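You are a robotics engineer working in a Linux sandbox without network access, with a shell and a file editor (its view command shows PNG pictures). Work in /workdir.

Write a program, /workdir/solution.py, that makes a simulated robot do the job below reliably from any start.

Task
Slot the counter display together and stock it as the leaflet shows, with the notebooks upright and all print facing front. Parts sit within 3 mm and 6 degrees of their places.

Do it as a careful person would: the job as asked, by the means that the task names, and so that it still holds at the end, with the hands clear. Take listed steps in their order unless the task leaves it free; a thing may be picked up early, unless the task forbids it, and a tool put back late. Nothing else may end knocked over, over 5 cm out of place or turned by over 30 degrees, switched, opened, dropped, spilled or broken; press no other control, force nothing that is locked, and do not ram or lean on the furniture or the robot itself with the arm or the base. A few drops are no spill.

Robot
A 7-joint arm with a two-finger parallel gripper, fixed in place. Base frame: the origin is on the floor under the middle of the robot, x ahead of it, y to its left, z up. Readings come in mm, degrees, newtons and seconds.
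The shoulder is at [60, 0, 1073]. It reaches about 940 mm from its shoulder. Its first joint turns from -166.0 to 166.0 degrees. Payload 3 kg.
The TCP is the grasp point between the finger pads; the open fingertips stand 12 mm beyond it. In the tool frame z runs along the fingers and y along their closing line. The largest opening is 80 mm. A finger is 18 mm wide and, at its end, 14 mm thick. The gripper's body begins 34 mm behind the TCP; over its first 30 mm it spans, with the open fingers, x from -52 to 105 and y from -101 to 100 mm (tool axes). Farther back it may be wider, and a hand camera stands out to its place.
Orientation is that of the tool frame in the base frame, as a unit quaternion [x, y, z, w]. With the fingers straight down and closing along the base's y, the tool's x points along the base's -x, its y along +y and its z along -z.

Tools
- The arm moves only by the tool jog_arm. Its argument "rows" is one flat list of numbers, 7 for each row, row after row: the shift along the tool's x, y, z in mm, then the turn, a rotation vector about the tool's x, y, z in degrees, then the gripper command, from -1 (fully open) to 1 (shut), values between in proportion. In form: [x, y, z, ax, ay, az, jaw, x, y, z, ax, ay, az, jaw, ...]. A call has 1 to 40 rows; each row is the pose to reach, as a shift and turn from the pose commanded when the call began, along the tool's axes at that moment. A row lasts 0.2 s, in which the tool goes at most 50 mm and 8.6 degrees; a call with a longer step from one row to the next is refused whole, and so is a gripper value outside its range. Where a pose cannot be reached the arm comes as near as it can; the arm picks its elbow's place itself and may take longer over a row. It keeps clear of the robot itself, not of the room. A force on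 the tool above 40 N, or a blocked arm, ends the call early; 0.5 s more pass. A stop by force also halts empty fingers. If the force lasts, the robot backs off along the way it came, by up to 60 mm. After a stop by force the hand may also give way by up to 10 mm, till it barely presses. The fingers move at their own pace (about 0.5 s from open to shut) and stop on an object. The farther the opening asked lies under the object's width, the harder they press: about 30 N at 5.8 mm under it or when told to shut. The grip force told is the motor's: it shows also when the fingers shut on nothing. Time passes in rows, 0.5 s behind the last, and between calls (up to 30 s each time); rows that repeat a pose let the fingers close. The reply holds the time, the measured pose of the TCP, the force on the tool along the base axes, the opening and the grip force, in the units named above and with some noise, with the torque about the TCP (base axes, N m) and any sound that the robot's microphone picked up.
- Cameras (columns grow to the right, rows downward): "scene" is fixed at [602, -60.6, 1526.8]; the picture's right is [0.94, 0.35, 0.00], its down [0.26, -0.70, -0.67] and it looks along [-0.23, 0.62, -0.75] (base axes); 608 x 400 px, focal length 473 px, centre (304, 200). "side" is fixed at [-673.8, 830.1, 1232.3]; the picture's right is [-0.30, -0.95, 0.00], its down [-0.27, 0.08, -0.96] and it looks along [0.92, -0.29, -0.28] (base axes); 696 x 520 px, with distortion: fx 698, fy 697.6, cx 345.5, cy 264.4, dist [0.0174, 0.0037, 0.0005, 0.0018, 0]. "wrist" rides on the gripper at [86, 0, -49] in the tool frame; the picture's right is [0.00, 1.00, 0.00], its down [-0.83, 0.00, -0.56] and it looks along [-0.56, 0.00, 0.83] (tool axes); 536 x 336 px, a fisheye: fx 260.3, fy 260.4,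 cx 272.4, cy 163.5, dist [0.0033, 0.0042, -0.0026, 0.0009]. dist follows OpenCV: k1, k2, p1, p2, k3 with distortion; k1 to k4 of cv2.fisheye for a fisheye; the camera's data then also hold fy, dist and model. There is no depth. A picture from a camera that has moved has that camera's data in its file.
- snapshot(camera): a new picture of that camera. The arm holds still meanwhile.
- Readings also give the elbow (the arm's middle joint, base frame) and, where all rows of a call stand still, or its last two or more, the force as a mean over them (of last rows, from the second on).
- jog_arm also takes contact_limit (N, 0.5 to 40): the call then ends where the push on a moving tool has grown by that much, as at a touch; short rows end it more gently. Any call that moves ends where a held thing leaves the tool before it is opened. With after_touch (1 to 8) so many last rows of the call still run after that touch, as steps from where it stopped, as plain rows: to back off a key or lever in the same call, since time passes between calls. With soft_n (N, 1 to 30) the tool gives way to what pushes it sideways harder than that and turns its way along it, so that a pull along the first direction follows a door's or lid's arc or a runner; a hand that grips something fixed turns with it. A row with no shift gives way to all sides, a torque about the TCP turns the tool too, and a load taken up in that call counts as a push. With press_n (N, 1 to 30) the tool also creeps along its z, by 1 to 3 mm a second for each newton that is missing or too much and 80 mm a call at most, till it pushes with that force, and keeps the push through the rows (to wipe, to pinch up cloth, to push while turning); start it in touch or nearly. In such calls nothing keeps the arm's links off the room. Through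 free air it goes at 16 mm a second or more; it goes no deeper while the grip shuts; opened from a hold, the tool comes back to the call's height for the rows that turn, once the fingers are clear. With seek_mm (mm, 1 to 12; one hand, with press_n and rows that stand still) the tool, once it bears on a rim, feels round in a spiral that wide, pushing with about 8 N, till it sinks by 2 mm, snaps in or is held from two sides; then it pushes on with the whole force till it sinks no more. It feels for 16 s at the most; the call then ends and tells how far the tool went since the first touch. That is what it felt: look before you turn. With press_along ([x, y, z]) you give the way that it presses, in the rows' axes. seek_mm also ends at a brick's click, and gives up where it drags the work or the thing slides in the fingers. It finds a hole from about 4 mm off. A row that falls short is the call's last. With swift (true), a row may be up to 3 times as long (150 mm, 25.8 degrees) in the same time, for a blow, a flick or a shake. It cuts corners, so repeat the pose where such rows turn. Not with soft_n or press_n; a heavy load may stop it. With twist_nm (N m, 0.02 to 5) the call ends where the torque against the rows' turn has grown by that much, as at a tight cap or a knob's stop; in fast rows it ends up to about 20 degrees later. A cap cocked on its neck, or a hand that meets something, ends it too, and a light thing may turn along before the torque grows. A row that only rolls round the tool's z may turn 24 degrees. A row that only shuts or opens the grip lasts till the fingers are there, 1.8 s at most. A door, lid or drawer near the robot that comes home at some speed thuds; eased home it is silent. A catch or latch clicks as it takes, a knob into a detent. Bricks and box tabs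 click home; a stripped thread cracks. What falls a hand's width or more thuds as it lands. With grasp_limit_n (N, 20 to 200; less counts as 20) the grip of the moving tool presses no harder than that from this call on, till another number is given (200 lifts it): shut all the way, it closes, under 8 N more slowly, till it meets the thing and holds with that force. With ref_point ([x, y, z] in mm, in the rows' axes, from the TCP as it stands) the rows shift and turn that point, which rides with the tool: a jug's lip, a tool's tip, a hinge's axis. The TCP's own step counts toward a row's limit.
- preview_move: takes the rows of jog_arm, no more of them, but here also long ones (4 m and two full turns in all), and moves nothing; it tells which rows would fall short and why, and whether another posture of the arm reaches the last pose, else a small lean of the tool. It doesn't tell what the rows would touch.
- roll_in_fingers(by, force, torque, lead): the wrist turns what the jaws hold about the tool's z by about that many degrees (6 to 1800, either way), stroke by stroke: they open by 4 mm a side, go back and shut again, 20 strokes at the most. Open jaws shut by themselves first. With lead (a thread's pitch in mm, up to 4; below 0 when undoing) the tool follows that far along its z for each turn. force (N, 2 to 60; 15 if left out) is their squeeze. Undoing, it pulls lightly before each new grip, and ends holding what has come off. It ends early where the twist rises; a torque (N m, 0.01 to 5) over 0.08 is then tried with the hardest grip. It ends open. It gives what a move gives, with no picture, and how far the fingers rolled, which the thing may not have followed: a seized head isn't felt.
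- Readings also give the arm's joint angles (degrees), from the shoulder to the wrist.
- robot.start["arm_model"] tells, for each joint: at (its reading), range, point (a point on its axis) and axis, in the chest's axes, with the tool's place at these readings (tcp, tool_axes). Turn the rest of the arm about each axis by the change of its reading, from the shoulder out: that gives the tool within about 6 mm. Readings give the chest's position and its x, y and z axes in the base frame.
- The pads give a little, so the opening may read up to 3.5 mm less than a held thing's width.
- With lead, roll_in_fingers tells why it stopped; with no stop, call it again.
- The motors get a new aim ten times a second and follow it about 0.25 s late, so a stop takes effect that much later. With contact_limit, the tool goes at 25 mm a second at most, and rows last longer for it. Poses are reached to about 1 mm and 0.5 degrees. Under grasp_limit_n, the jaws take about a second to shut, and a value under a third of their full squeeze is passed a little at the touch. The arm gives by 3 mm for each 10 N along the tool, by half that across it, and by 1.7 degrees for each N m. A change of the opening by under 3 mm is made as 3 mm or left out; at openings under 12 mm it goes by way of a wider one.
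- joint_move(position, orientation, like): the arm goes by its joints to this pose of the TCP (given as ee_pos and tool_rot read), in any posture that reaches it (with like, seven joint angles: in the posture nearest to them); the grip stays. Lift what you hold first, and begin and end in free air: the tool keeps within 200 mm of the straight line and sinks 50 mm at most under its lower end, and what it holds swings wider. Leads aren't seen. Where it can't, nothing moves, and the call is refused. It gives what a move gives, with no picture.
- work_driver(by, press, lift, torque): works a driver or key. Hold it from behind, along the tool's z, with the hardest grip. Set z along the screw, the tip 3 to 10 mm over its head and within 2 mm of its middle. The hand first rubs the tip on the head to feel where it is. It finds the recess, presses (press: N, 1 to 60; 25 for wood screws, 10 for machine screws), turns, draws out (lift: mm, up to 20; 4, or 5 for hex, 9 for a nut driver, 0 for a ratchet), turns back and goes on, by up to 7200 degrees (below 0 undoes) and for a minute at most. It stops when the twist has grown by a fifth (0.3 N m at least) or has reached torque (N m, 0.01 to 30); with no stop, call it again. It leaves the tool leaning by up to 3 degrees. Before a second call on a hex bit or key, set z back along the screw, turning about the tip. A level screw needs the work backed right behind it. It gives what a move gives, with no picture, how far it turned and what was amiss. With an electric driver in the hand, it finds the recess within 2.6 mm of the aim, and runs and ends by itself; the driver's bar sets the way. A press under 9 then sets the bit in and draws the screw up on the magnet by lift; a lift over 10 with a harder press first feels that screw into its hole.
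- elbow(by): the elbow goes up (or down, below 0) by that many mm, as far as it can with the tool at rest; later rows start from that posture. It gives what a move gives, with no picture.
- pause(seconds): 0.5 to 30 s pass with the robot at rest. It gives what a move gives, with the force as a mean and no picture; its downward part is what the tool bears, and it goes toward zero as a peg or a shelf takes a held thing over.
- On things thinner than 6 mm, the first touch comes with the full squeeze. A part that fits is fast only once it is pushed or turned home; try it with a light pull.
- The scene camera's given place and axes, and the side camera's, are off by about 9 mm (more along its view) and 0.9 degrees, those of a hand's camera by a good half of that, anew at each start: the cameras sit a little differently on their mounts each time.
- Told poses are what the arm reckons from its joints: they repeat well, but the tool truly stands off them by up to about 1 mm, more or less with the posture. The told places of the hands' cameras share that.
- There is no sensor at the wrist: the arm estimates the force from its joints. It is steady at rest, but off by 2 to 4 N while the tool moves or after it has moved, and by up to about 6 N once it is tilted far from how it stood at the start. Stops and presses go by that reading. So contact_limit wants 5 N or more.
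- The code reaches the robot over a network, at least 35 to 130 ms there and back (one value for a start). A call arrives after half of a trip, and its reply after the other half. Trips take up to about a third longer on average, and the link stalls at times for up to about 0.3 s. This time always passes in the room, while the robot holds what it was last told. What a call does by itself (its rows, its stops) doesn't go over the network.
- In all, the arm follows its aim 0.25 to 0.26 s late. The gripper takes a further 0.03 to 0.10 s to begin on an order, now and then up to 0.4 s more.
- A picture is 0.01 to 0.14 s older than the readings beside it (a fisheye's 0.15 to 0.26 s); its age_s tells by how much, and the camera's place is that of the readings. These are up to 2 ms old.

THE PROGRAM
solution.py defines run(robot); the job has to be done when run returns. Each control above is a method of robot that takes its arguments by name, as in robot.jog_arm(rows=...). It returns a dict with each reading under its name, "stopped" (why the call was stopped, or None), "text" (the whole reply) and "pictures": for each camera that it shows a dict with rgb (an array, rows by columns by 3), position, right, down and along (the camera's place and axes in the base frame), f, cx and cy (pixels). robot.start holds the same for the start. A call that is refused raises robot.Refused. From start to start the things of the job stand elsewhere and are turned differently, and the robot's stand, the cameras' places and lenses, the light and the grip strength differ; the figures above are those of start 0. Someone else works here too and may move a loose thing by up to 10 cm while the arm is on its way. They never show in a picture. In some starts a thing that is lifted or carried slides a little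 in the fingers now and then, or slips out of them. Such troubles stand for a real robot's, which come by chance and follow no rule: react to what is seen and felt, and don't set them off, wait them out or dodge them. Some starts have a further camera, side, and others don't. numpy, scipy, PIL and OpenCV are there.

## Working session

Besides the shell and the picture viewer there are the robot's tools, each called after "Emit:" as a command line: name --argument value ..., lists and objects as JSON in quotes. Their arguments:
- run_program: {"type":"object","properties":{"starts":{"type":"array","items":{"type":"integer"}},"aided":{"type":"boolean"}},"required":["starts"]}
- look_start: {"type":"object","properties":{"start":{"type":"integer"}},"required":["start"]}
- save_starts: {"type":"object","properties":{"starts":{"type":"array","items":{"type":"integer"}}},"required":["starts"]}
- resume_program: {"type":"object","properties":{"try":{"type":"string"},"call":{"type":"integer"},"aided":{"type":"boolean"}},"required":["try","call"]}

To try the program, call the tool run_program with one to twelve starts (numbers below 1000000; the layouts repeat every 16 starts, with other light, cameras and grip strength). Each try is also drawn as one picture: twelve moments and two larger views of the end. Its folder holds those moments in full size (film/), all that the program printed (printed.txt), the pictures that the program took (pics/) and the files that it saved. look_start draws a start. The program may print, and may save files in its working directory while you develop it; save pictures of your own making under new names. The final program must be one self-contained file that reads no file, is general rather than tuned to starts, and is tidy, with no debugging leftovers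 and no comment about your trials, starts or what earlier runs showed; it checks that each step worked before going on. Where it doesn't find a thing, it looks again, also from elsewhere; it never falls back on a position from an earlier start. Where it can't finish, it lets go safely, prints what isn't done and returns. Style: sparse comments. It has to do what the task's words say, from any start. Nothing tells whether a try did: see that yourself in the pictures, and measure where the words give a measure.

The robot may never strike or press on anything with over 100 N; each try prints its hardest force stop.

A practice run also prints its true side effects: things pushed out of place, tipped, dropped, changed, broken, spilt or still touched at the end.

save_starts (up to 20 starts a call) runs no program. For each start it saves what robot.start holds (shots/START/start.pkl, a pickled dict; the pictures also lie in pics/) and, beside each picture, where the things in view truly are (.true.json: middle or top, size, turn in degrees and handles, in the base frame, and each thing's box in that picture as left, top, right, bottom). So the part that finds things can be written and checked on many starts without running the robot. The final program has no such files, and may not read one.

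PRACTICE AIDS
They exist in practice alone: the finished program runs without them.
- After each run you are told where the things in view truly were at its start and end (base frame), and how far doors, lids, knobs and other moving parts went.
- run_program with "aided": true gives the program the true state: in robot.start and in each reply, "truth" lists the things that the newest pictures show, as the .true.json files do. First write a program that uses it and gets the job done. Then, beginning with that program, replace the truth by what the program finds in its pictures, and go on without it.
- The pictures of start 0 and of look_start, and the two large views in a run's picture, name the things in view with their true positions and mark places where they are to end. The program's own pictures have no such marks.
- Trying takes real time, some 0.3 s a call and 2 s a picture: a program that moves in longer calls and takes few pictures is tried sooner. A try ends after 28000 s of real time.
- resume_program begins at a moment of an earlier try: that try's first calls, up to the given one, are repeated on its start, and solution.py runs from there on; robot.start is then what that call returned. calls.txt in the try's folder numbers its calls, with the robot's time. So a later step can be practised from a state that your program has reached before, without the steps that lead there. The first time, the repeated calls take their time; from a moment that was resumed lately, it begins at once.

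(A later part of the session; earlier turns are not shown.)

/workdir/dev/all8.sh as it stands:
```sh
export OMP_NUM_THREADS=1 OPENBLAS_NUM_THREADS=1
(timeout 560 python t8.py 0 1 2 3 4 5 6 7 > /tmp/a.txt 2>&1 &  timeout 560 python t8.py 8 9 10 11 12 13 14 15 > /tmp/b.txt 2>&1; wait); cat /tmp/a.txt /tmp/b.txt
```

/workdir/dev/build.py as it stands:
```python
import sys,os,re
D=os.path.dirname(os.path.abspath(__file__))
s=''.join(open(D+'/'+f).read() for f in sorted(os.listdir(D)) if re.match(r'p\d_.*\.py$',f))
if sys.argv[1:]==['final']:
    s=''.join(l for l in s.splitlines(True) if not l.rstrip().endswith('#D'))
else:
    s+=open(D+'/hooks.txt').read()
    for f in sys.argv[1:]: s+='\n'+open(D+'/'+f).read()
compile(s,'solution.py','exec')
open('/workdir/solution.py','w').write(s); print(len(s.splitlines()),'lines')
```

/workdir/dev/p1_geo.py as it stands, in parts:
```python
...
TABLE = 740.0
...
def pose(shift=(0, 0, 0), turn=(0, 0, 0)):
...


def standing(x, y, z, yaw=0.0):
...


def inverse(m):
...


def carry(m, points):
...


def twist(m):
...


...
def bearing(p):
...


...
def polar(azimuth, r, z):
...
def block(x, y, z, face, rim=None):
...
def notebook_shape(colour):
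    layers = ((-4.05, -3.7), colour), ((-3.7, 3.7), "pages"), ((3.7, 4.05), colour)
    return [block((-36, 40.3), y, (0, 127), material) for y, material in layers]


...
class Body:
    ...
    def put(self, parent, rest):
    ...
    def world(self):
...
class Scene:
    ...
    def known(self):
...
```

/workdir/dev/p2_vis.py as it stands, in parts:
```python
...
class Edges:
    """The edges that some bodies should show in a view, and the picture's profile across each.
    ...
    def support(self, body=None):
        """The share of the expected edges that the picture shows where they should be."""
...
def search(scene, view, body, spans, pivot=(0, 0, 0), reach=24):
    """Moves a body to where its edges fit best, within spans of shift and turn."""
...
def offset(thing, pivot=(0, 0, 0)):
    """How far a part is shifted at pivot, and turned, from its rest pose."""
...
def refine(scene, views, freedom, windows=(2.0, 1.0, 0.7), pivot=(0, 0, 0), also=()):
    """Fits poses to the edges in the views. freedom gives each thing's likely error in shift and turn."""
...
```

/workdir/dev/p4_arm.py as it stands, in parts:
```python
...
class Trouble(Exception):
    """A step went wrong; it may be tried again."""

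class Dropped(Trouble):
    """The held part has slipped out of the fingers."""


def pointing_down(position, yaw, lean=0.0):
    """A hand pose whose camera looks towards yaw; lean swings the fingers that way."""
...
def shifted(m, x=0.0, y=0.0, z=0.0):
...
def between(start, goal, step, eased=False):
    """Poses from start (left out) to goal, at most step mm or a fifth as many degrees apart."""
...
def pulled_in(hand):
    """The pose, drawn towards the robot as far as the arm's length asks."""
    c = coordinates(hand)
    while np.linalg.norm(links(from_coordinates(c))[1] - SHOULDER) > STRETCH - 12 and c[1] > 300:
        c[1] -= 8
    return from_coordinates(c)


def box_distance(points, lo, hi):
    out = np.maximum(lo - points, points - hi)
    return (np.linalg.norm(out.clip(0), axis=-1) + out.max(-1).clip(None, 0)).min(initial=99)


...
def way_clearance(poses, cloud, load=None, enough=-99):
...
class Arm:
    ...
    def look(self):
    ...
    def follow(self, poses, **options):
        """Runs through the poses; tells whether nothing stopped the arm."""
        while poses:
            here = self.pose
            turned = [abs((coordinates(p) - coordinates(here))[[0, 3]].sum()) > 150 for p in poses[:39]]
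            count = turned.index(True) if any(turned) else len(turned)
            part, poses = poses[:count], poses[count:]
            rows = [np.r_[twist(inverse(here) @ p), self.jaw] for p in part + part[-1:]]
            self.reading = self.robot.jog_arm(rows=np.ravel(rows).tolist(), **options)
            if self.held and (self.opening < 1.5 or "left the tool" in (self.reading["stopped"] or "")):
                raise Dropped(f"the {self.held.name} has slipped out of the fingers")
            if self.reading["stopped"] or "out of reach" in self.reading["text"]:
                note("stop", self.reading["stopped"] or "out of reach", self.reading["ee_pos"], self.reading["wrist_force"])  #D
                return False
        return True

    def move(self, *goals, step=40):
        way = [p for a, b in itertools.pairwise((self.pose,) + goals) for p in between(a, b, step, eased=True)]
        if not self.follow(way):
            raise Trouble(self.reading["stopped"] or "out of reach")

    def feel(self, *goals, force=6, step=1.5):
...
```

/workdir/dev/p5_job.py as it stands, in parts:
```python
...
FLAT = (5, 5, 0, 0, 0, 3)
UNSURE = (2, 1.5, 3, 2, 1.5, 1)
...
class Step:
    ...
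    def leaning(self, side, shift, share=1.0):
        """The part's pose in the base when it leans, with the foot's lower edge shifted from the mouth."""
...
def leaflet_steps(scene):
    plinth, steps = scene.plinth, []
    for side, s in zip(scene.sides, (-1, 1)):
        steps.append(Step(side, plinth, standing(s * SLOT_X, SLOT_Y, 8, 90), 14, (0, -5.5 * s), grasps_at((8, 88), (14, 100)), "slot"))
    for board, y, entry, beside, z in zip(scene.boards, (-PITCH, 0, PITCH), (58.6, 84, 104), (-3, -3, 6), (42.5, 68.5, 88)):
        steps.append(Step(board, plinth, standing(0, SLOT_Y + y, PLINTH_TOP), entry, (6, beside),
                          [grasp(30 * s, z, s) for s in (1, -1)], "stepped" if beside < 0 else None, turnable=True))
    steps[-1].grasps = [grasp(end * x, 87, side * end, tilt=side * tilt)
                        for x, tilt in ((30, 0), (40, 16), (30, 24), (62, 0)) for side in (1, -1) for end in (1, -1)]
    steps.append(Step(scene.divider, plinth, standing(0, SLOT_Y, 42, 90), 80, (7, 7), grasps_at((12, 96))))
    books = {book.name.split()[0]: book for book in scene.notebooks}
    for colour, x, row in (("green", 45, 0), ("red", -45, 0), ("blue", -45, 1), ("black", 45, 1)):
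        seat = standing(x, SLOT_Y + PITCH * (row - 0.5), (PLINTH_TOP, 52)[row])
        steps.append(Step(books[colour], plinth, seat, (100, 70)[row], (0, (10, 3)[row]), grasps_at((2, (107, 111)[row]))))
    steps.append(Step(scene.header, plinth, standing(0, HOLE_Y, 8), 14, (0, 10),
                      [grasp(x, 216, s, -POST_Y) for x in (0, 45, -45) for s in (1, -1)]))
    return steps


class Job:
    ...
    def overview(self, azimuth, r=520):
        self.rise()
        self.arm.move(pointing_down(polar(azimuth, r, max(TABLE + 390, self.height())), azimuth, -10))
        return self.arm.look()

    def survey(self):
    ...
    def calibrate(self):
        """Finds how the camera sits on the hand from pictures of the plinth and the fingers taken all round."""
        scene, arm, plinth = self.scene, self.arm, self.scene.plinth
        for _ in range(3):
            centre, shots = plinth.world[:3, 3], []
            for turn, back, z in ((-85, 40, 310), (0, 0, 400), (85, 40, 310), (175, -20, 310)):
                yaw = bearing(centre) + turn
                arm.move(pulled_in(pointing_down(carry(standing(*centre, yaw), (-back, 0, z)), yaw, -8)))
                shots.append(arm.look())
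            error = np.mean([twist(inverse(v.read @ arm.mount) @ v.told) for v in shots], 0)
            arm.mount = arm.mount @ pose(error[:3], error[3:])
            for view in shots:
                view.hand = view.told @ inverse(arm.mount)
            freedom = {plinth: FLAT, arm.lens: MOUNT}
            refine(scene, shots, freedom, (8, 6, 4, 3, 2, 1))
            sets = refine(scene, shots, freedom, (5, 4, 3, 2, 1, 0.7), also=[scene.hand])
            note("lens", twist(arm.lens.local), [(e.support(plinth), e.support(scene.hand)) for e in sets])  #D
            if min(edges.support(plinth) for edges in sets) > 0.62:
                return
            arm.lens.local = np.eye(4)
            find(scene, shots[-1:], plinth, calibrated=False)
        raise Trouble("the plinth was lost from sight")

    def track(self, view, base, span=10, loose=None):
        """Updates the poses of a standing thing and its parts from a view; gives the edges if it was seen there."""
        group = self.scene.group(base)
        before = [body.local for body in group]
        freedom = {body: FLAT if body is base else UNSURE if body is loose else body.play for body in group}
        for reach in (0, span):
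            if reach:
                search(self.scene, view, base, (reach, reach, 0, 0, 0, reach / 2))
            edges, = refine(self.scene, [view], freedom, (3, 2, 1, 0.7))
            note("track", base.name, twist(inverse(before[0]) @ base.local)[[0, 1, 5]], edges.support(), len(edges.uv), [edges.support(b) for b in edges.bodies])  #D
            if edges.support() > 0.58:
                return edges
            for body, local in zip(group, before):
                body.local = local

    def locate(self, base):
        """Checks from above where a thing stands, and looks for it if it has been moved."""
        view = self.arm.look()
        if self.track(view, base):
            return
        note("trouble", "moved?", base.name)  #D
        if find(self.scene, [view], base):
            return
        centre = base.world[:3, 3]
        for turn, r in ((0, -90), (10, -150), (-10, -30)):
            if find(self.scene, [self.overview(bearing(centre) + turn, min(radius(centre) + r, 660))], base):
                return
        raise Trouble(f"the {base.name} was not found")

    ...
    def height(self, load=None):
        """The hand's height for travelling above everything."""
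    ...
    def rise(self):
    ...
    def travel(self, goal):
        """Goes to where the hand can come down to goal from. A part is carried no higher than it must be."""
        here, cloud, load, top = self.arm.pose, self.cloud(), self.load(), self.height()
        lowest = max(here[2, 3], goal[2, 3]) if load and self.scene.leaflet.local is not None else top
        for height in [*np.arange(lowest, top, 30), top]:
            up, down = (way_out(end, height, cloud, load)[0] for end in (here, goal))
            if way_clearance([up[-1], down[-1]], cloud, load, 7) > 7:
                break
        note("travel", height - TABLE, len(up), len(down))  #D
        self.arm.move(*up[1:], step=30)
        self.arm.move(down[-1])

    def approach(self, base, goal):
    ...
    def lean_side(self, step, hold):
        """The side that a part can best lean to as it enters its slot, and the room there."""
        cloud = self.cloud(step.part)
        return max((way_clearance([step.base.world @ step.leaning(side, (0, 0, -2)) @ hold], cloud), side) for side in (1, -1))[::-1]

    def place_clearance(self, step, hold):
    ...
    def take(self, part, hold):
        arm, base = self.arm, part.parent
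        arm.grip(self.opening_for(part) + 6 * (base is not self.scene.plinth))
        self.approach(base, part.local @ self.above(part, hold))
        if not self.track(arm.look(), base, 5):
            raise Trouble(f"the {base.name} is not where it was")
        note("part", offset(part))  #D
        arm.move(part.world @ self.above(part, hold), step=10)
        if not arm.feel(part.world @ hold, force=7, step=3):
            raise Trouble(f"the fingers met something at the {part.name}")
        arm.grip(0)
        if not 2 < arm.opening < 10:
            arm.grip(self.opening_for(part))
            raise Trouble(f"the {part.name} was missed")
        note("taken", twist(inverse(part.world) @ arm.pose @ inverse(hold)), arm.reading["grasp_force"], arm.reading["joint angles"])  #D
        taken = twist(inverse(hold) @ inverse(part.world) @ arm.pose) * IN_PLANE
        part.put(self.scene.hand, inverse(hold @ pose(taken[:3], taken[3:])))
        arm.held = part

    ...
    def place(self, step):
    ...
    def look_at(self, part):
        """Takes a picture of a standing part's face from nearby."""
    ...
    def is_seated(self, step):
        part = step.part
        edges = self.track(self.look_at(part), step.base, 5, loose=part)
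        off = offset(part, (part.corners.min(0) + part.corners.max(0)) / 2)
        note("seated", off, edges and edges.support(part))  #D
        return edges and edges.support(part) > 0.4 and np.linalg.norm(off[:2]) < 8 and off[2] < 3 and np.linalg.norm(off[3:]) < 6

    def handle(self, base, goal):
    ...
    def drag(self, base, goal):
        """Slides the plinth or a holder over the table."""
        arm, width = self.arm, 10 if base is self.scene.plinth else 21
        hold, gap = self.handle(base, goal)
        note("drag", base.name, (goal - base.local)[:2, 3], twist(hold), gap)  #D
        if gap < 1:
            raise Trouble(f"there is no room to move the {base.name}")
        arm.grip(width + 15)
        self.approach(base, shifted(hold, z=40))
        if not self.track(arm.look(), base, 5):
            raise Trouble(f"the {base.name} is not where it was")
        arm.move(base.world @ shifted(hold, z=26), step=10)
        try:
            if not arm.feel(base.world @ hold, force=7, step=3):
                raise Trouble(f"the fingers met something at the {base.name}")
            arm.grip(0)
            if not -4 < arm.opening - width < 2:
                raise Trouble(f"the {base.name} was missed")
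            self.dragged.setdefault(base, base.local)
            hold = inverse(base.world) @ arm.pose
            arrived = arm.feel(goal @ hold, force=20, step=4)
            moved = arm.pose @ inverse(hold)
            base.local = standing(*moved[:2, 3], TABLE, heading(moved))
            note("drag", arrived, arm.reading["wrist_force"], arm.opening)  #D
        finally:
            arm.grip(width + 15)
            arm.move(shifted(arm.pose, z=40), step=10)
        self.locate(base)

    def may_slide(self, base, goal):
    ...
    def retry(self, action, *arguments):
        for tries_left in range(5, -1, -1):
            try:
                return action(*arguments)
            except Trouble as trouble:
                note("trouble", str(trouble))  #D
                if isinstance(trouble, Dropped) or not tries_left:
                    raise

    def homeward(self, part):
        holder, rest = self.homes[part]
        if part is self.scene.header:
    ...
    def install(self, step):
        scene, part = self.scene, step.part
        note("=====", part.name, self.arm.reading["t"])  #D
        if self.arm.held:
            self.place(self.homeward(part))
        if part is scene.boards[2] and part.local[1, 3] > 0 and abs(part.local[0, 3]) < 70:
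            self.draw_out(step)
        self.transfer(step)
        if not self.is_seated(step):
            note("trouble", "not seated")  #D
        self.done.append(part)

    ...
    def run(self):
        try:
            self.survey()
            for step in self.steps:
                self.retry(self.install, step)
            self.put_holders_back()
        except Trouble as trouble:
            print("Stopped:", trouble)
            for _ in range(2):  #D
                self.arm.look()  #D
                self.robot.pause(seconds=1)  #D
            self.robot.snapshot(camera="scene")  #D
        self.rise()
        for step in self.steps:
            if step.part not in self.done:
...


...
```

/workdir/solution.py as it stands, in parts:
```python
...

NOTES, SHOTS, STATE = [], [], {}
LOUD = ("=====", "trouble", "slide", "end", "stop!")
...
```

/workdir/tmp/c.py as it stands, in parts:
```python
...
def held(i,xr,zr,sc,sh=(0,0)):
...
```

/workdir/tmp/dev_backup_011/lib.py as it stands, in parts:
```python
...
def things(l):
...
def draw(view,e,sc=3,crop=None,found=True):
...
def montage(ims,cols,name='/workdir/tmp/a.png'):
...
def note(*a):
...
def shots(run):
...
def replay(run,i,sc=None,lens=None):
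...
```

```bash
cd /workdir; grep -h -E "^(seated|=====)" runs/014_start{1005,28,30,41}/notes.txt runs/011_start{20,22,23,27}/notes.txt | awk '/=====/{n=$2;next}{print n,$0}' | sort | cut -c1-80 | awk '{printf "%s%s", $0, (NR%2?"   |  ":"\n")}' | sed 's/seated //g'; grep -h -B6 -A2 "moved?" runs/014_start{1005,30}/notes.txt | cut -c1-170
```

```text
black [0.23 0.22 0.47 -0.33 -0.38 0.05] 0.93   |  black [0.37 0.33 0.92 0.14 -0.15 0.30] 0.94
black [0.41 1.40 -1.15 -0.56 -0.68 -0.37] 0.91   |  black [0.68 0.75 -0.83 -0.26 -0.37 -0.14] 0.93
black [0.78 0.54 -0.65 -0.23 -0.27 -0.17] 0.94   |  black [1.43 0.04 -0.29 -0.20 -0.16 -0.31] 0.94
blue [-0.16 -0.07 0.70 -0.06 0.02 -0.08] 0.92   |  blue [-0.45 -0.57 1.57 -0.09 0.06 -0.07] 0.96
blue [-0.82 0.01 -1.46 -0.72 0.03 -0.12] 0.92   |  blue [-1.49 0.57 -1.36 -0.57 -0.34 -0.45] 0.65
blue [0.28 -0.35 -1.04 -0.46 -0.11 -0.19] 0.96   |  blue [0.46 -0.04 0.58 0.07 0.06 -0.30] 0.90
blue [0.59 0.31 0.12 0.24 0.04 -0.37] 0.93   |  divider [-0.05 0.33 -0.52 -0.11 -0.11 0.54] 0.94
divider [-0.21 0.29 -1.16 -0.45 -0.09 0.15] 0.88   |  divider [-0.64 -0.41 -0.40 -0.11 -0.11 -0.08] 0.84
divider [-0.81 -0.06 -0.05 -0.22 -0.13 0.05] 0.95   |  divider [-0.92 0.17 0.27 -0.17 -0.12 0.15] 0.94
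divider [0.05 0.13 -0.42 -0.11 -0.16 0.38] 0.90   |  divider [0.63 -0.02 0.41 0.02 -0.14 0.42] 0.94
green [-0.10 -1.43 2.26 -0.46 -0.26 -0.01] 0.88   |  green [0.30 -0.61 1.40 -0.07 -0.07 -0.06] 0.82
green [0.68 -0.95 0.78 -0.83 -0.28 -0.32] 0.91   |  green [1.00 -0.32 1.62 0.42 0.04 -0.05] 0.83
green [1.03 0.25 0.48 0.03 0.04 -0.04] 0.91   |  green [1.63 -1.81 1.03 0.16 0.21 0.06] 0.92
green [2.09 -0.99 1.22 -0.63 -0.44 -0.33] 0.97   |  header [-1.05 -0.93 -1.22 0.61 0.19 0.48] 0.87
header [-1.65 -2.69 -2.18 -0.73 -0.91 -0.53] 0.33   |  header [-2.08 -0.11 -0.44 0.44 0.48 0.27] 0.88
header [-2.51 -3.11 2.62 1.23 -0.78 0.56] 0.33   |  header [-3.78 -0.77 2.12 -0.45 -1.06 0.56] 0.27
header [1.03 -2.02 1.54 0.64 0.17 0.23] 0.64   |  low [-0.27 -0.39 0.47 -2.05 -0.17 -0.06] 0.59
low [-0.38 -1.18 0.27 -2.60 0.06 -0.28] 0.61   |  low [-0.48 0.28 -0.13 2.52 0.26 0.06] 0.76
low [-0.96 -1.19 0.38 -1.84 0.12 0.32] 0.62   |  low [-1.26 -0.95 0.49 -1.99 -0.59 -0.15] 0.57
low [0.00 -0.45 0.33 -0.68 0.51 0.01] 0.69   |  low [0.37 -1.85 -0.20 -2.99 0.40 0.19] 0.60
low [0.41 -0.36 -0.36 0.25 -0.43 -0.18] 0.70   |  medium [-0.35 0.17 0.76 -0.21 0.66 -0.26] 0.83
medium [-0.43 0.36 0.15 0.08 0.29 -0.04] 0.82   |  medium [-0.80 -0.34 0.48 -0.04 -0.37 0.08] 0.92
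medium [0.00 0.00 0.00 0.00 0.00 0.00] None   |  medium [0.08 -0.35 0.81 0.05 -0.20 -0.18] 0.82
medium [0.33 0.49 0.32 0.09 0.14 0.10] 0.91   |  medium [0.42 -0.13 0.14 0.02 0.59 -0.00] 0.78
medium [0.86 -0.89 1.18 -0.05 0.07 0.01] 0.78   |  red [-0.11 0.18 1.55 0.27 -0.45 -0.34] 0.83
red [-0.12 0.59 1.02 0.29 0.21 0.04] 0.91   |  red [-0.90 -1.14 1.29 0.25 0.14 -0.09] 0.79
red [0.14 -0.85 2.63 0.09 0.34 -0.15] 0.89   |  red [0.30 0.16 0.44 -0.37 -0.12 0.08] 0.86
red [0.40 0.41 1.60 0.46 0.39 -0.27] 0.95   |  red [0.85 -1.59 2.34 0.04 0.82 0.24] 0.93
side [-0.14 0.13 0.56 0.01 -0.05 0.11] 0.90   |  side [-0.18 0.38 0.07 0.02 0.14 -0.51] 0.91
side [-0.19 0.26 0.29 0.09 0.15 -0.08] 0.90   |  side [-0.25 0.19 -0.91 0.13 0.01 0.38] 0.95
side [-0.42 0.06 0.59 0.12 0.13 -0.32] 0.86   |  side [-0.55 0.83 -0.72 -0.12 0.01 -0.21] 0.96
side [-0.62 0.02 -0.37 -0.16 0.03 -0.10] 0.89   |  side [-4.86 6.73 -1.99 -2.04 -2.53 -4.63] 0.25
side [-6.53 10.11 -3.46 -3.18 -4.00 -6.83] 0.33   |  side [0.05 0.13 -0.01 0.07 -0.08 0.13] 0.87
side [0.08 0.43 -0.24 -0.02 0.15 0.43] 0.91   |  side [0.09 0.26 0.36 0.02 0.01 -0.20] 0.88
side [0.11 0.29 0.70 0.02 0.06 0.25] 0.88   |  side [0.16 0.35 0.03 0.02 0.02 0.50] 0.90
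side [0.35 0.02 0.57 0.06 -0.12 -0.08] 0.87   |  side [0.44 0.42 0.59 -0.02 -0.09 0.26] 0.93
tall [-0.04 0.88 -0.34 -0.26 0.01 0.07] 0.90   |  tall [-0.64 -0.18 0.40 0.13 -0.10 -0.10] 0.70
tall [0.11 -0.25 0.64 0.03 0.20 0.21] 0.88   |  tall [0.22 0.69 0.45 -0.08 -0.14 0.06] 0.86
tall [0.32 -0.26 0.55 -0.07 0.06 0.11] 0.92   |  tall [0.45 0.01 0.66 0.01 0.23 0.05] 0.70
tall [0.48 -0.54 -0.14 -0.08 -0.37 -0.28] 0.83   |  tall [0.51 0.13 -0.30 -0.04 -0.08 -0.17] 0.81
tall [0.73 0.01 0.97 -0.46 -0.45 -0.20] 0.65   |  tall [0.77 -0.26 1.16 0.08 0.03 0.06] 0.97
tall [0.88 -0.08 -0.03 -0.16 0.07 0.02] 0.71   |  tall [2.04 -1.08 1.37 0.58 1.20 1.67] 0.75
look 28 call 153 t 378.10 [105.91 689.50 803.07]
track board holder [-1.35 1.42 -0.15] 0.60 721 [0.58 0.73 0.00]
drag True [-0.70 -1.00 1.20] 21.10
look 29 call 160 t 390.20 [134.64 726.43 803.53]
track board holder [1.40 -0.51 -0.28] 0.53 727 [0.50 0.74 0.00]
track board holder [1.40 -0.51 -0.28] 0.53 727 [0.50 0.74 0.00]
trouble moved? board holder
find board holder [[0.54 0.52] [0.11 0.52] [0.34 0.52] [0.11 0.52] [0.17 0.52] [0.53 0.51] [0.23 0.51] [0.19 0.50]]
choose tall cross board 12.38 4
--
part [-0.60 0.03 0.04 -0.08 -0.10 0.04]
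taken [-0.06 -0.61 -0.02 -0.17 0.15 -0.17] 36.00 [30.00 37.50 38.30 117.60 -16.30 26.50 -55.00]
travel 254.88 2 2
look 34 call 172 t 367.40 [351.18 460.14 995.46]
track plinth [-1.65 -0.39 -1.70] 0.10 485 [0.11 0.00 0.02 0.10 0.15]
track plinth [-12.18 0.84 -3.02] 0.16 485 [0.27 0.00 0.07 0.08 0.13]
trouble moved? plinth
find plinth [[0.17 0.34] [0.24 0.34] [0.19 0.34] [0.18 0.34] [0.20 0.34] [0.30 0.33] [0.28 0.33] [0.21 0.33]]
look 35 call 176 t 378.00 [273.12 364.83 1148.75]
```

```bash
cd /workdir; grep -h -A8 "look 34 " runs/014_start30/notes.txt | cut -c1-250;  grep -h -B4 "not seated" runs/014_start{1005,28,30}/notes.txt | cut -c1-200; cd dev; cat > t21.py <<'E'
from lib import *
import lib,glob,re; lib.DEBUG=False
ims=[]
for run in ('014_start1005','014_start28','014_start30'):
    L=open('/workdir/runs/%s/notes.txt'%run).read().split('\n')
    k=[i for i,l in enumerate(L) if 'not seated' in l][0]
    i=int([l for l in L[:k] if l.startswith('look')][-1].split()[1])
    sc,v=replay(run,i); ims.append(draw(v,Edges(sc,v,[b for b in sc.known() if b is not sc.hand],3),2))
sc,v=replay('014_start1005',29); ims.append(draw(v,Edges(sc,v,[b for b in sc.known() if b is not sc.hand],3),2))
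montage(ims,2)
E
python t21.py
```

```text
look 34 call 172 t 367.40 [351.18 460.14 995.46]
track plinth [-1.65 -0.39 -1.70] 0.10 485 [0.11 0.00 0.02 0.10 0.15]
track plinth [-12.18 0.84 -3.02] 0.16 485 [0.27 0.00 0.07 0.08 0.13]
trouble moved? plinth
find plinth [[0.17 0.34] [0.24 0.34] [0.19 0.34] [0.18 0.34] [0.20 0.34] [0.30 0.33] [0.28 0.33] [0.21 0.33]]
look 35 call 176 t 378.00 [273.12 364.83 1148.75]
TRUTH 35 tall cross board off [1.80 0.50 0.90] tilt 26
find plinth [[0.69 0.55] [0.34 0.48] [0.27 0.48] [0.40 0.46] [0.25 0.46] [0.19 0.46] [0.32 0.44] [0.23 0.44]]
travel 408.56 2 2
look 11 call 57 t 123.40 [399.17 449.00 914.94]
TRUTH 11 plinth off [6.30 1.30 -0.00] tilt 0; side board off [0.50 -6.50 0.00] tilt 0
track plinth [5.15 0.36 0.12] 0.61 756 [0.80 0.25]
seated [-4.86 6.73 -1.99 -2.04 -2.53 -4.63] 0.25
trouble not seated
--
look 17 call 116 t 279.20 [580.91 544.73 916.19]
TRUTH 17 plinth off [5.00 -1.20 -0.00] tilt 0; side board off [-1.10 -4.50 0.00] tilt 0
track plinth [4.56 -0.49 0.19] 0.60 769 [0.75 0.33]
seated [-6.53 10.11 -3.46 -3.18 -4.00 -6.83] 0.33
trouble not seated
--
look 68 call 333 t 748.50 [329.58 441.49 1041.82]
TRUTH 68 header off [-1.50 -4.50 0.00] tilt 3
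track plinth [-0.26 0.51 0.03] 0.69 1237 [0.87 0.75 0.00 0.40 0.15 0.50 0.71 0.89 0.87 0.88 0.81 0.33]
seated [-1.65 -2.69 -2.18 -0.73 -0.91 -0.53] 0.33
trouble not seated
```

View /workdir/tmp/a.png

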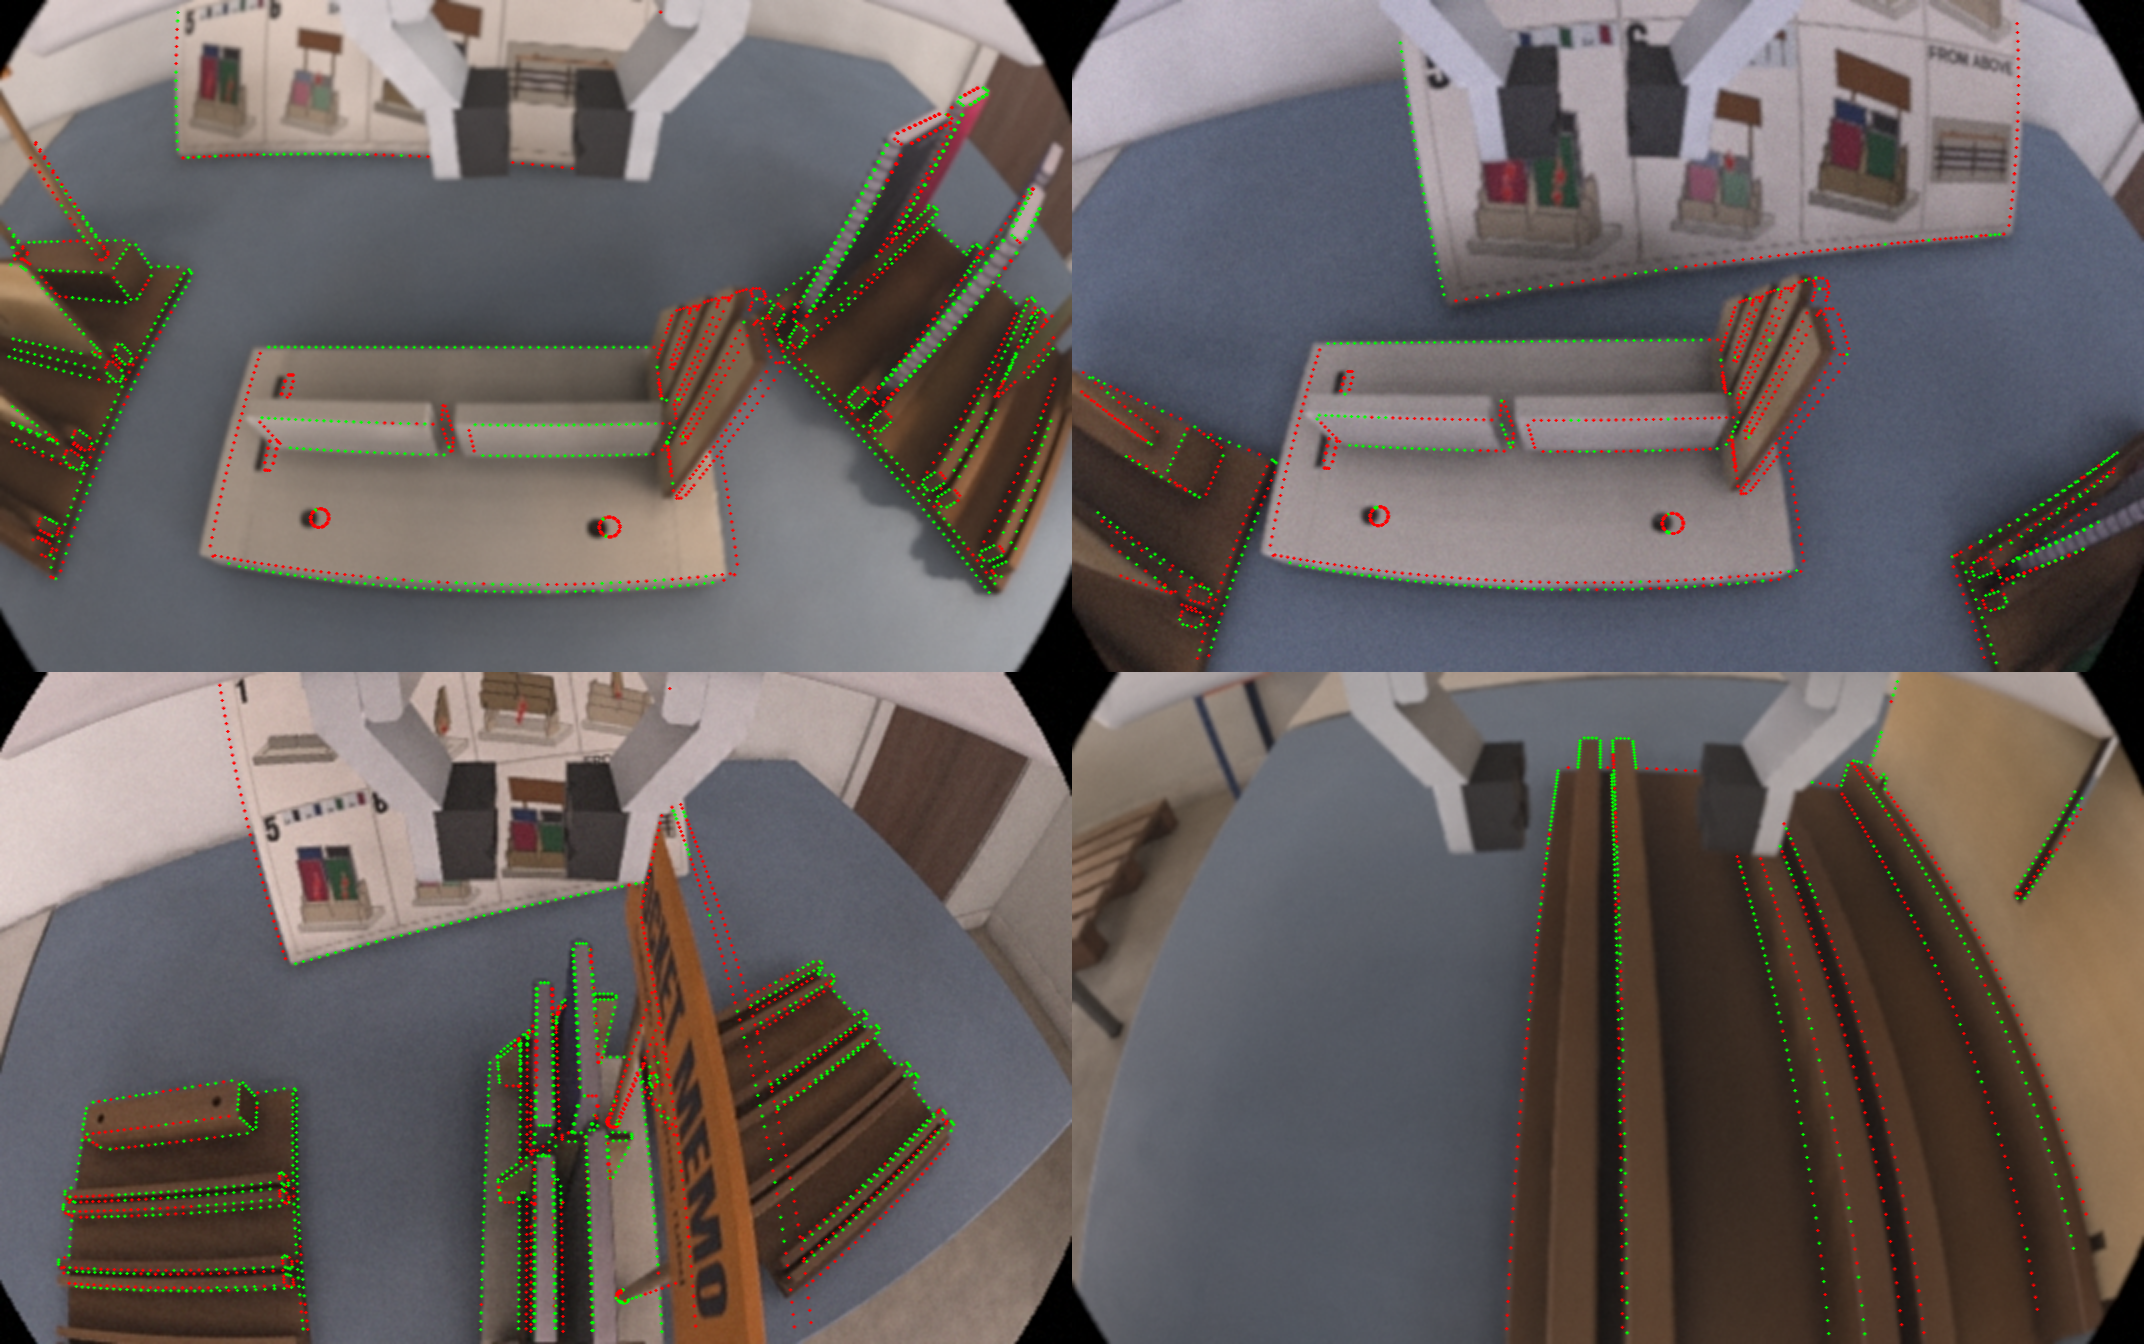

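```bash
cd /workdir/dev; python show.py 014_start30 34,35,36,37; grep -A14 "look 34 " ../runs/014_start30/notes.txt | cut -c1-150 | tail -8
```

```text
find plinth [[0.69 0.55] [0.34 0.48] [0.27 0.48] [0.40 0.46] [0.25 0.46] [0.19 0.46] [0.32 0.44] [0.23 0.44]]
travel 408.56 2 2
look 36 call 179 t 385.90 [378.20 421.36 1147.96]
TRUTH 36 plinth off [-1.30 -0.50 -0.00] tilt 0; side board off [-0.30 1.80 -0.10] tilt 0; side board off [-1.00 1.80 0.00] tilt 0; low cross board off
track plinth [-0.10 -0.33 -0.16] 0.69 313 [0.85 0.00 0.59 0.58 0.55]
way 2 16.00
look 37 call 181 t 388.90 [377.22 423.39 995.51]
track plinth [0.08 -0.29 0.16] 0.61 484 [0.83 0.00 0.42 0.50 0.47]
```

View /workdir/tmp/a.png

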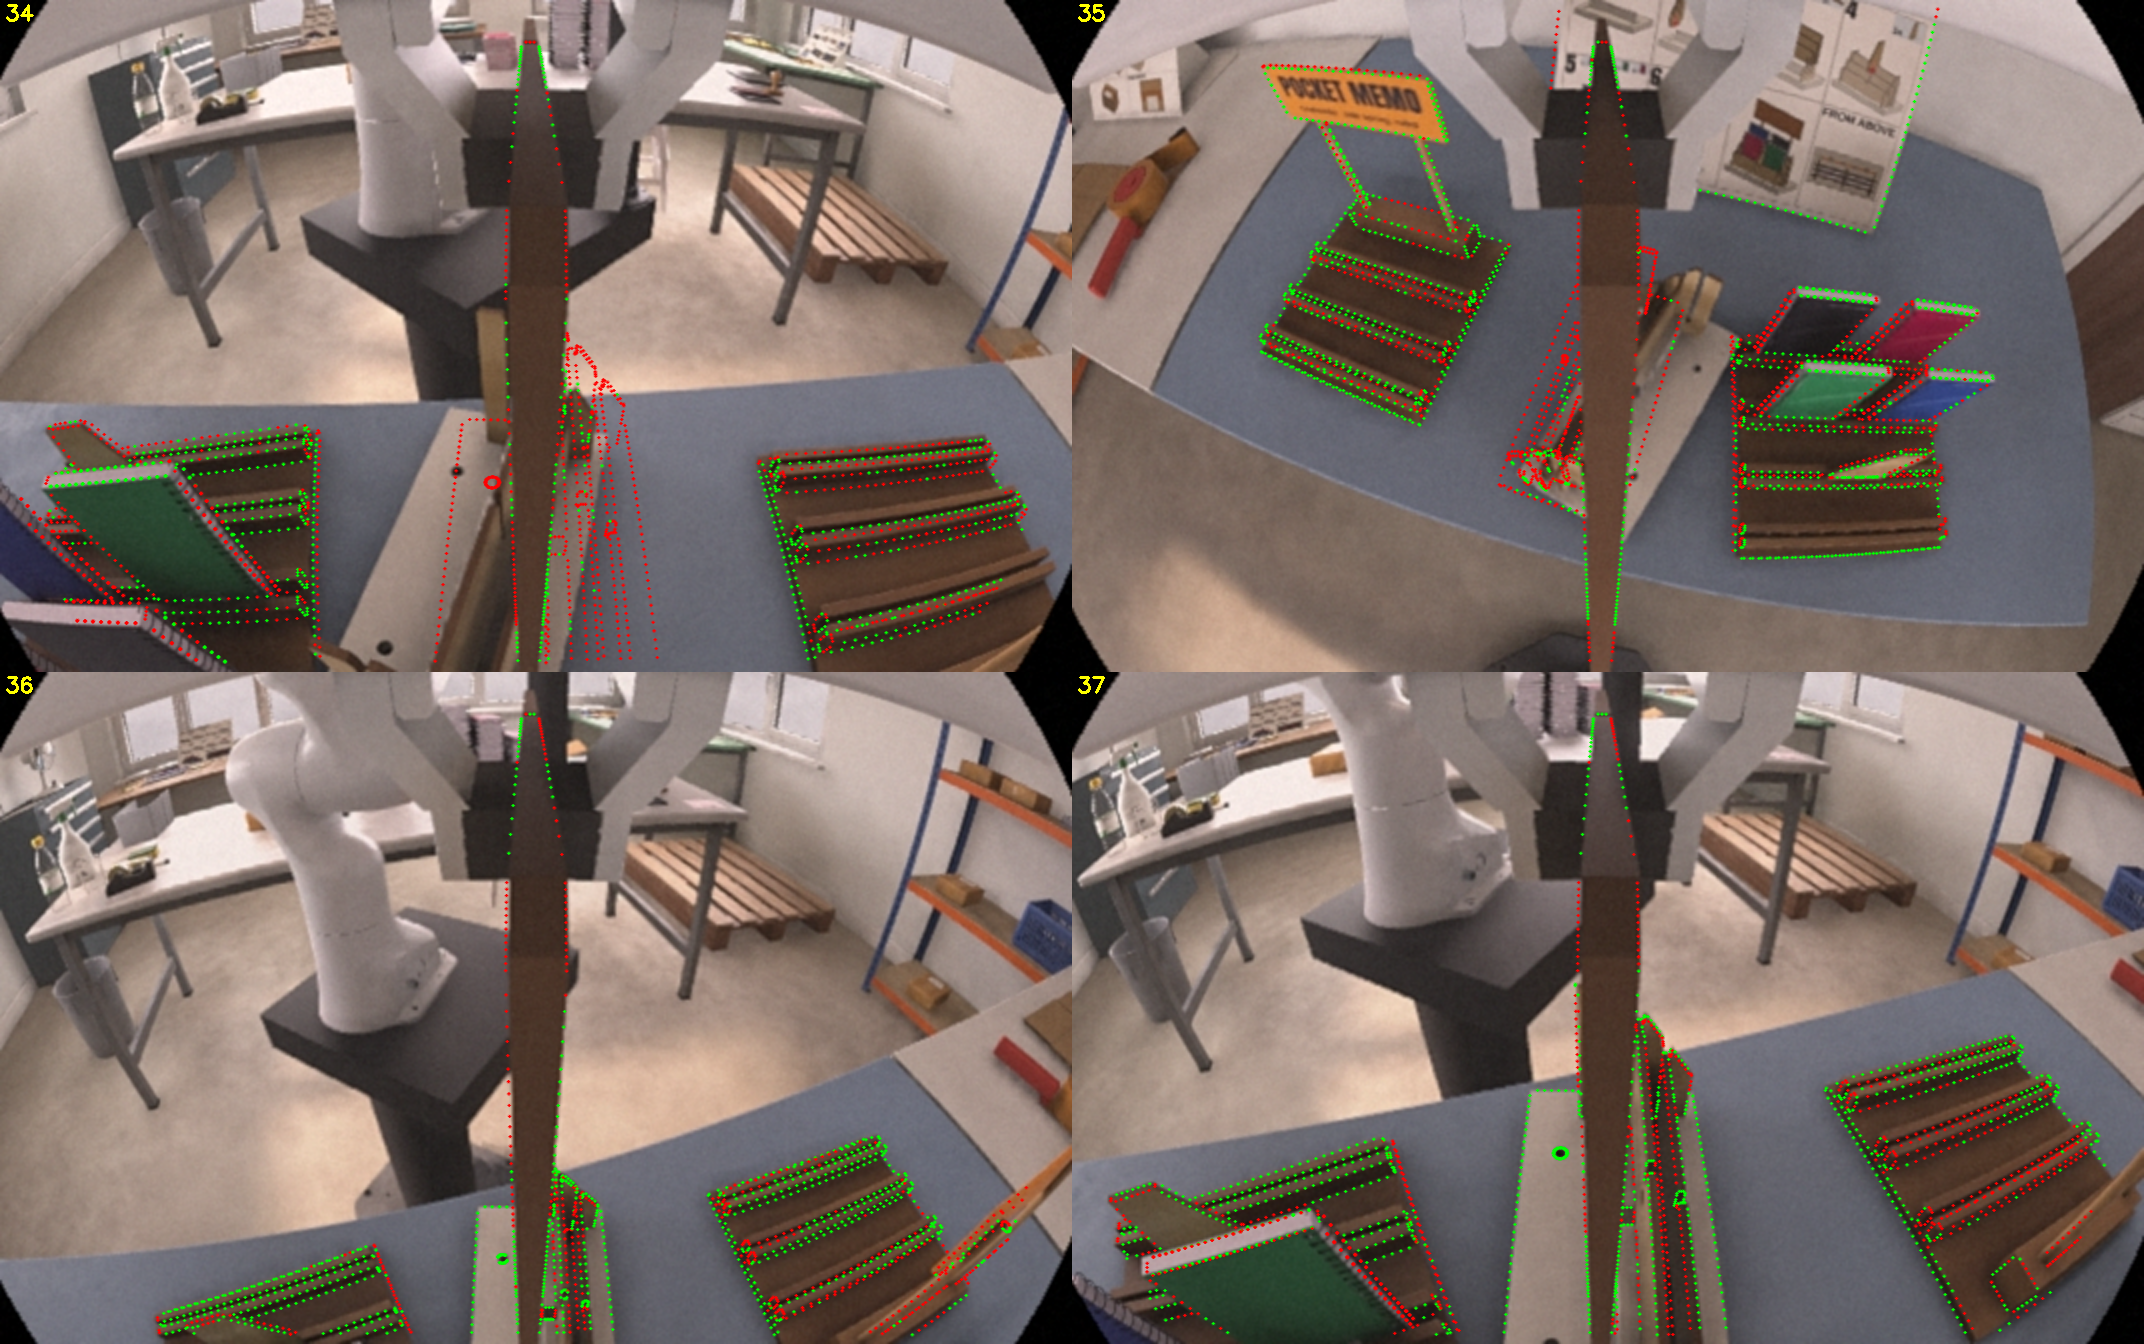

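```bash
cd /workdir/dev; mkdir -p ../tmp/dev_backup_014; cp p*.py hooks.txt ../tmp/dev_backup_014/; python - <<'E'
import re
def sub(f,a,b,n=1):
    s=open(f).read(); assert s.count(a)>=1,(f,a); assert n!=1 or s.count(a)==1,(f,a,s.count(a)); open(f,'w').write(s.replace(a,b))
sub('p1_geo.py','block((-36, 40.3), y','block((-34.5, 40.3), y')
f='p4_arm.py'
sub(f,'        c[1] -= 8\n','        c[1] -= 2\n')
sub(f,'''                raise Dropped(f"the {self.held.name} has slipped out of the fingers")
''','''                part, self.held = self.held, None
                part.put(None, None)
                raise Trouble(f"the {part.name} has slipped out of the fingers")
''')
sub(f,'''class Dropped(Trouble):
    """The held part has slipped out of the fingers."""


''','')
sub(f,'''            part, poses = poses[:count], poses[count:]
            rows = [np.r_[twist(inverse(here) @ p), self.jaw] for p in part + part[-1:]]
''','''            batch, poses = poses[:count], poses[count:]
            rows = [np.r_[twist(inverse(here) @ p), self.jaw] for p in batch + batch[-1:]]
''')
sub(f,'''    def move(self, *goals, step=40):
        way = [p for a, b in itertools.pairwise((self.pose,) + goals) for p in between(a, b, step, eased=True)]
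        if not self.follow(way):
            raise Trouble(self.reading["stopped"] or "out of reach")
''','''    def sweep(self, poses):
        if not self.follow(poses):
            raise Trouble(self.reading["stopped"] or "out of reach")

    def move(self, *goals, step=40):
        self.sweep([p for a, b in itertools.pairwise((self.pose,) + goals) for p in between(a, b, step, eased=True)])

    def across(self, goal):
        """The way to goal through the free air above the things."""
        return [pulled_in(p) for p in between(self.pose, goal, 40, eased=True)]
''')
sub(f,'''
    def across(self, goal):
        """The way to goal through the free air above the things."""
        return [pulled_in(p) for p in between(self.pose, goal, 40, eased=True)]
''','')
sub(f,'''def box_distance(''','''def crossing(start, goal):
    """A way through the free air above the things that stays within reach."""
    return [pulled_in(hand) for hand in between(start, goal, 38, eased=True)]


def box_distance(''')
f='p5_job.py'
sub(f,'''        self.arm.move(pointing_down(polar(azimuth, r, max(TABLE + 390, self.height())), azimuth, -10))
        return self.arm.look()
''','''        self.arm.sweep(crossing(self.arm.pose, pointing_down(polar(azimuth, r, max(TABLE + 390, self.height())), azimuth, -10)))
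        return self.arm.look()

    def look_round(self, centre):
        """Pictures of a place on the table from all sides."""
        arm, views = self.arm, []
        self.rise()
        for turn, back, z in ((-85, 40, 310), (0, 0, 400), (85, 40, 310), (175, -20, 310)):
            yaw = bearing(centre) + turn
            arm.sweep(crossing(arm.pose, pointing_down(carry(standing(*centre[:2], TABLE, yaw), (-back, 0, z)), yaw, -8)))
            views.append(arm.look())
        return views
''')
sub(f,'''            centre, shots = plinth.world[:3, 3], []
            for turn, back, z in ((-85, 40, 310), (0, 0, 400), (85, 40, 310), (175, -20, 310)):
                yaw = bearing(centre) + turn
                arm.move(pulled_in(pointing_down(carry(standing(*centre, yaw), (-back, 0, z)), yaw, -8)))
                shots.append(arm.look())
''','''            shots = self.look_round(plinth.world[:3, 3])
''')
s=open(f).read()
a=s.index('    def track(self'); b=s.index('    def locate(self')
s=s[:a]+'''    def track(self, view, base, span=10, enough=0.58):
        """Updates the poses of a standing thing and its parts from a view; gives the edges if it was seen there."""
        group = self.scene.group(base)
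        before = [body.local for body in group]
        fits = [(enough, None, before)]
        for reach in (0, span):
            if reach:
                search(self.scene, view, base, (reach, reach, 0, 0, 0, reach / 2))
            edges, = refine(self.scene, [view], {body: FLAT if body is base else body.play for body in group}, (3, 2, 1, 0.7))
            note("track", base.name, twist(inverse(before[0]) @ base.local)[[0, 1, 5]], edges.support(), len(edges.uv), [edges.support(b) for b in edges.bodies])  #D
            fits.append((edges.support(), edges, [body.local for body in group]))
            for body, local in zip(group, before):
                body.local = local
            if fits[-1][0] > 0.72:
                break
        _, edges, best = max(fits, key=lambda fit: fit[0])
        for body, local in zip(group, best):
            body.local = local
        return edges

    def look_closely(self, base):
        if not self.track(self.arm.look(), base, 5, 0.48):
            raise Trouble(f"the {base.name} is not where it was")

'''+s[b:]
s=s.replace('''        if not self.track(arm.look(), base, 5):
            raise Trouble(f"the {base.name} is not where it was")
''','''        self.look_closely(base)
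''')
open(f,'w').write(s)
sub(f,'''            if way_clearance([up[-1], down[-1]], cloud, load, 7) > 7:
                break
        note("travel", height - TABLE, len(up), len(down))  #D
        self.arm.move(*up[1:], step=30)
        self.arm.move(down[-1])
''','''            across = crossing(up[-1], down[-1])
            if way_clearance(up[-1:] + across, cloud, load, 7) > 7:
                break
        note("travel", height - TABLE, len(up), len(down))  #D
        self.arm.move(*up[1:], step=30)
        self.arm.sweep(across)
''')
sub(f,'''        return max((way_clearance([step.base.world @ step.leaning(side, (0, 0, -2)) @ hold], cloud), side) for side in (1, -1))[::-1]
''','''        sides = [np.sign(step.beside[1])] if step.base is self.scene.plinth else [1, -1]  # the riser is close on the inside
        return max((way_clearance([step.base.world @ step.leaning(side, (0, 0, -2)) @ hold], cloud), side) for side in sides)[::-1]
''')
sub(f,'''seat, (100, 70)[row], (0, (10, 3)[row]), grasps_at''','''seat, (82, 74)[row], (np.sign(x) * 7, 3 * row), grasps_at''')
sub(f,'''            arm.move(shifted(arm.pose, z=40), step=10)
        self.locate(base)
''','''            arm.move(shifted(arm.pose, z=40), step=10)
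''')
sub(f,'''        edges = self.track(self.look_at(part), step.base, 5, loose=part)
        off = offset(part, (part.corners.min(0) + part.corners.max(0)) / 2)
        note("seated", off, edges and edges.support(part))  #D
        return edges and edges.support(part) > 0.4 and np.linalg.norm(off[:2]) < 8 and off[2] < 3 and np.linalg.norm(off[3:]) < 6
''','''        view = self.look_at(part)
        if not self.track(view, step.base, 8, 0.48):
            return False
        search(self.scene, view, part, (2, 0, 6, 4, 0, 0))
        edges, = refine(self.scene, [view], {part: UNSURE}, (2, 1, 0.7))
        off = offset(part)
        note("seated", off, edges.support())  #D
        return edges.support() > 0.45 and np.abs(off[:3]).max() < 4 and np.linalg.norm(off[3:]) < 6
''')
sub(f,'''                if isinstance(trouble, Dropped) or not tries_left:
''','''                if not tries_left:
''')
sub(f,'''        if self.arm.held:
            self.place(self.homeward(part))
''','''        if part.local is None:
            self.look_round(self.arm.pose[:3, 3])
            raise Stop  #D
        if self.arm.held:
            self.place(self.homeward(part))
''')
sub(f,'''        except Trouble as trouble:
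            print("Stopped:", trouble)
            for _ in range(2):  #D
                self.arm.look()  #D
                self.robot.pause(seconds=1)  #D
            self.robot.snapshot(camera="scene")  #D
''','''        except Stop:  #D
            return  #D
        except Trouble as trouble:
            print("Stopped:", trouble)
''')
sub(f,'''        for step in self.steps:
            if step.part not in self.done:
                print("Not done:", step.part.name)
''','''        missing = [step.part.name for step in self.steps if step.part not in self.done]
        if missing:
            print("Not done:", ", ".join(missing))
''')
sub('hooks.txt','NOTES, SHOTS, STATE =','class Stop(Exception): pass\n\n\nNOTES, SHOTS, STATE =')
E
grep -n "def group" -A3 p1_geo.py; python build.py; sh all8.sh
```

```text
298:    def group(self, base):
299-        return [b for b in self.bases + self.parts if b.within(base)]
1493 lines
0 DRAG:plin24 low #1(3) DRAG:boar45 pull-85 tall#5(11) DRAG:boar25 DRAG:boar68 28s
1 side#1(9) pull85 tall#4(12) 7s
2 DRAG:book25 side#2(10) pull85 tall#8(5) DRAG:boar44 head#2(13) DRAG:boar44 12s
3 DRAG:plin24 low #1(3) DRAG:boar44 pull-85 tall#5(11) gree#1(11) DRAG:book45 blac#1(13) DRAG:boar45 DRAG:boar87 DRAG:book45 25s
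4 DRAG:boar25 pull85 tall#4(10) 12s
5 low #1(3) pull85 tall#4(11) DRAG:boar24 13s
6 DRAG:plin25 pull85 tall#4(12) DRAG:boar84 DRAG:boar84 16s
7 side#1(9) DRAG:boar44 pull85 tall#4(12) DRAG:boar44 23s
8 side#1(9) DRAG:boar45 pull85 tall#4(12) DRAG:boar24 head#2(13) DRAG:boar37 43s
9 DRAG:boar65 pull85 tall#4(10) DRAG:boar65 37s
10 DRAG:boar84 pull85 tall#4(10) DRAG:boar84 63s
11 DRAG:plin70 pull85 tall#4(12) DRAG:book45 DRAG:boar24 DRAG:book45 42s
12 !!there is no room to move the side board pull85 tall#12(3) head#2(13) 64s
13 side#2(4) DRAG:boar45 pull85 tall#4(12) blac#1(13) DRAG:boar85 DRAG:boar50 47s
14 DRAG:boar45 pull85 tall#4(11) DRAG:boar45 18s
15 pull85 tall#4(12) DRAG:boar64 head#2(13) DRAG:boar64 9s
```

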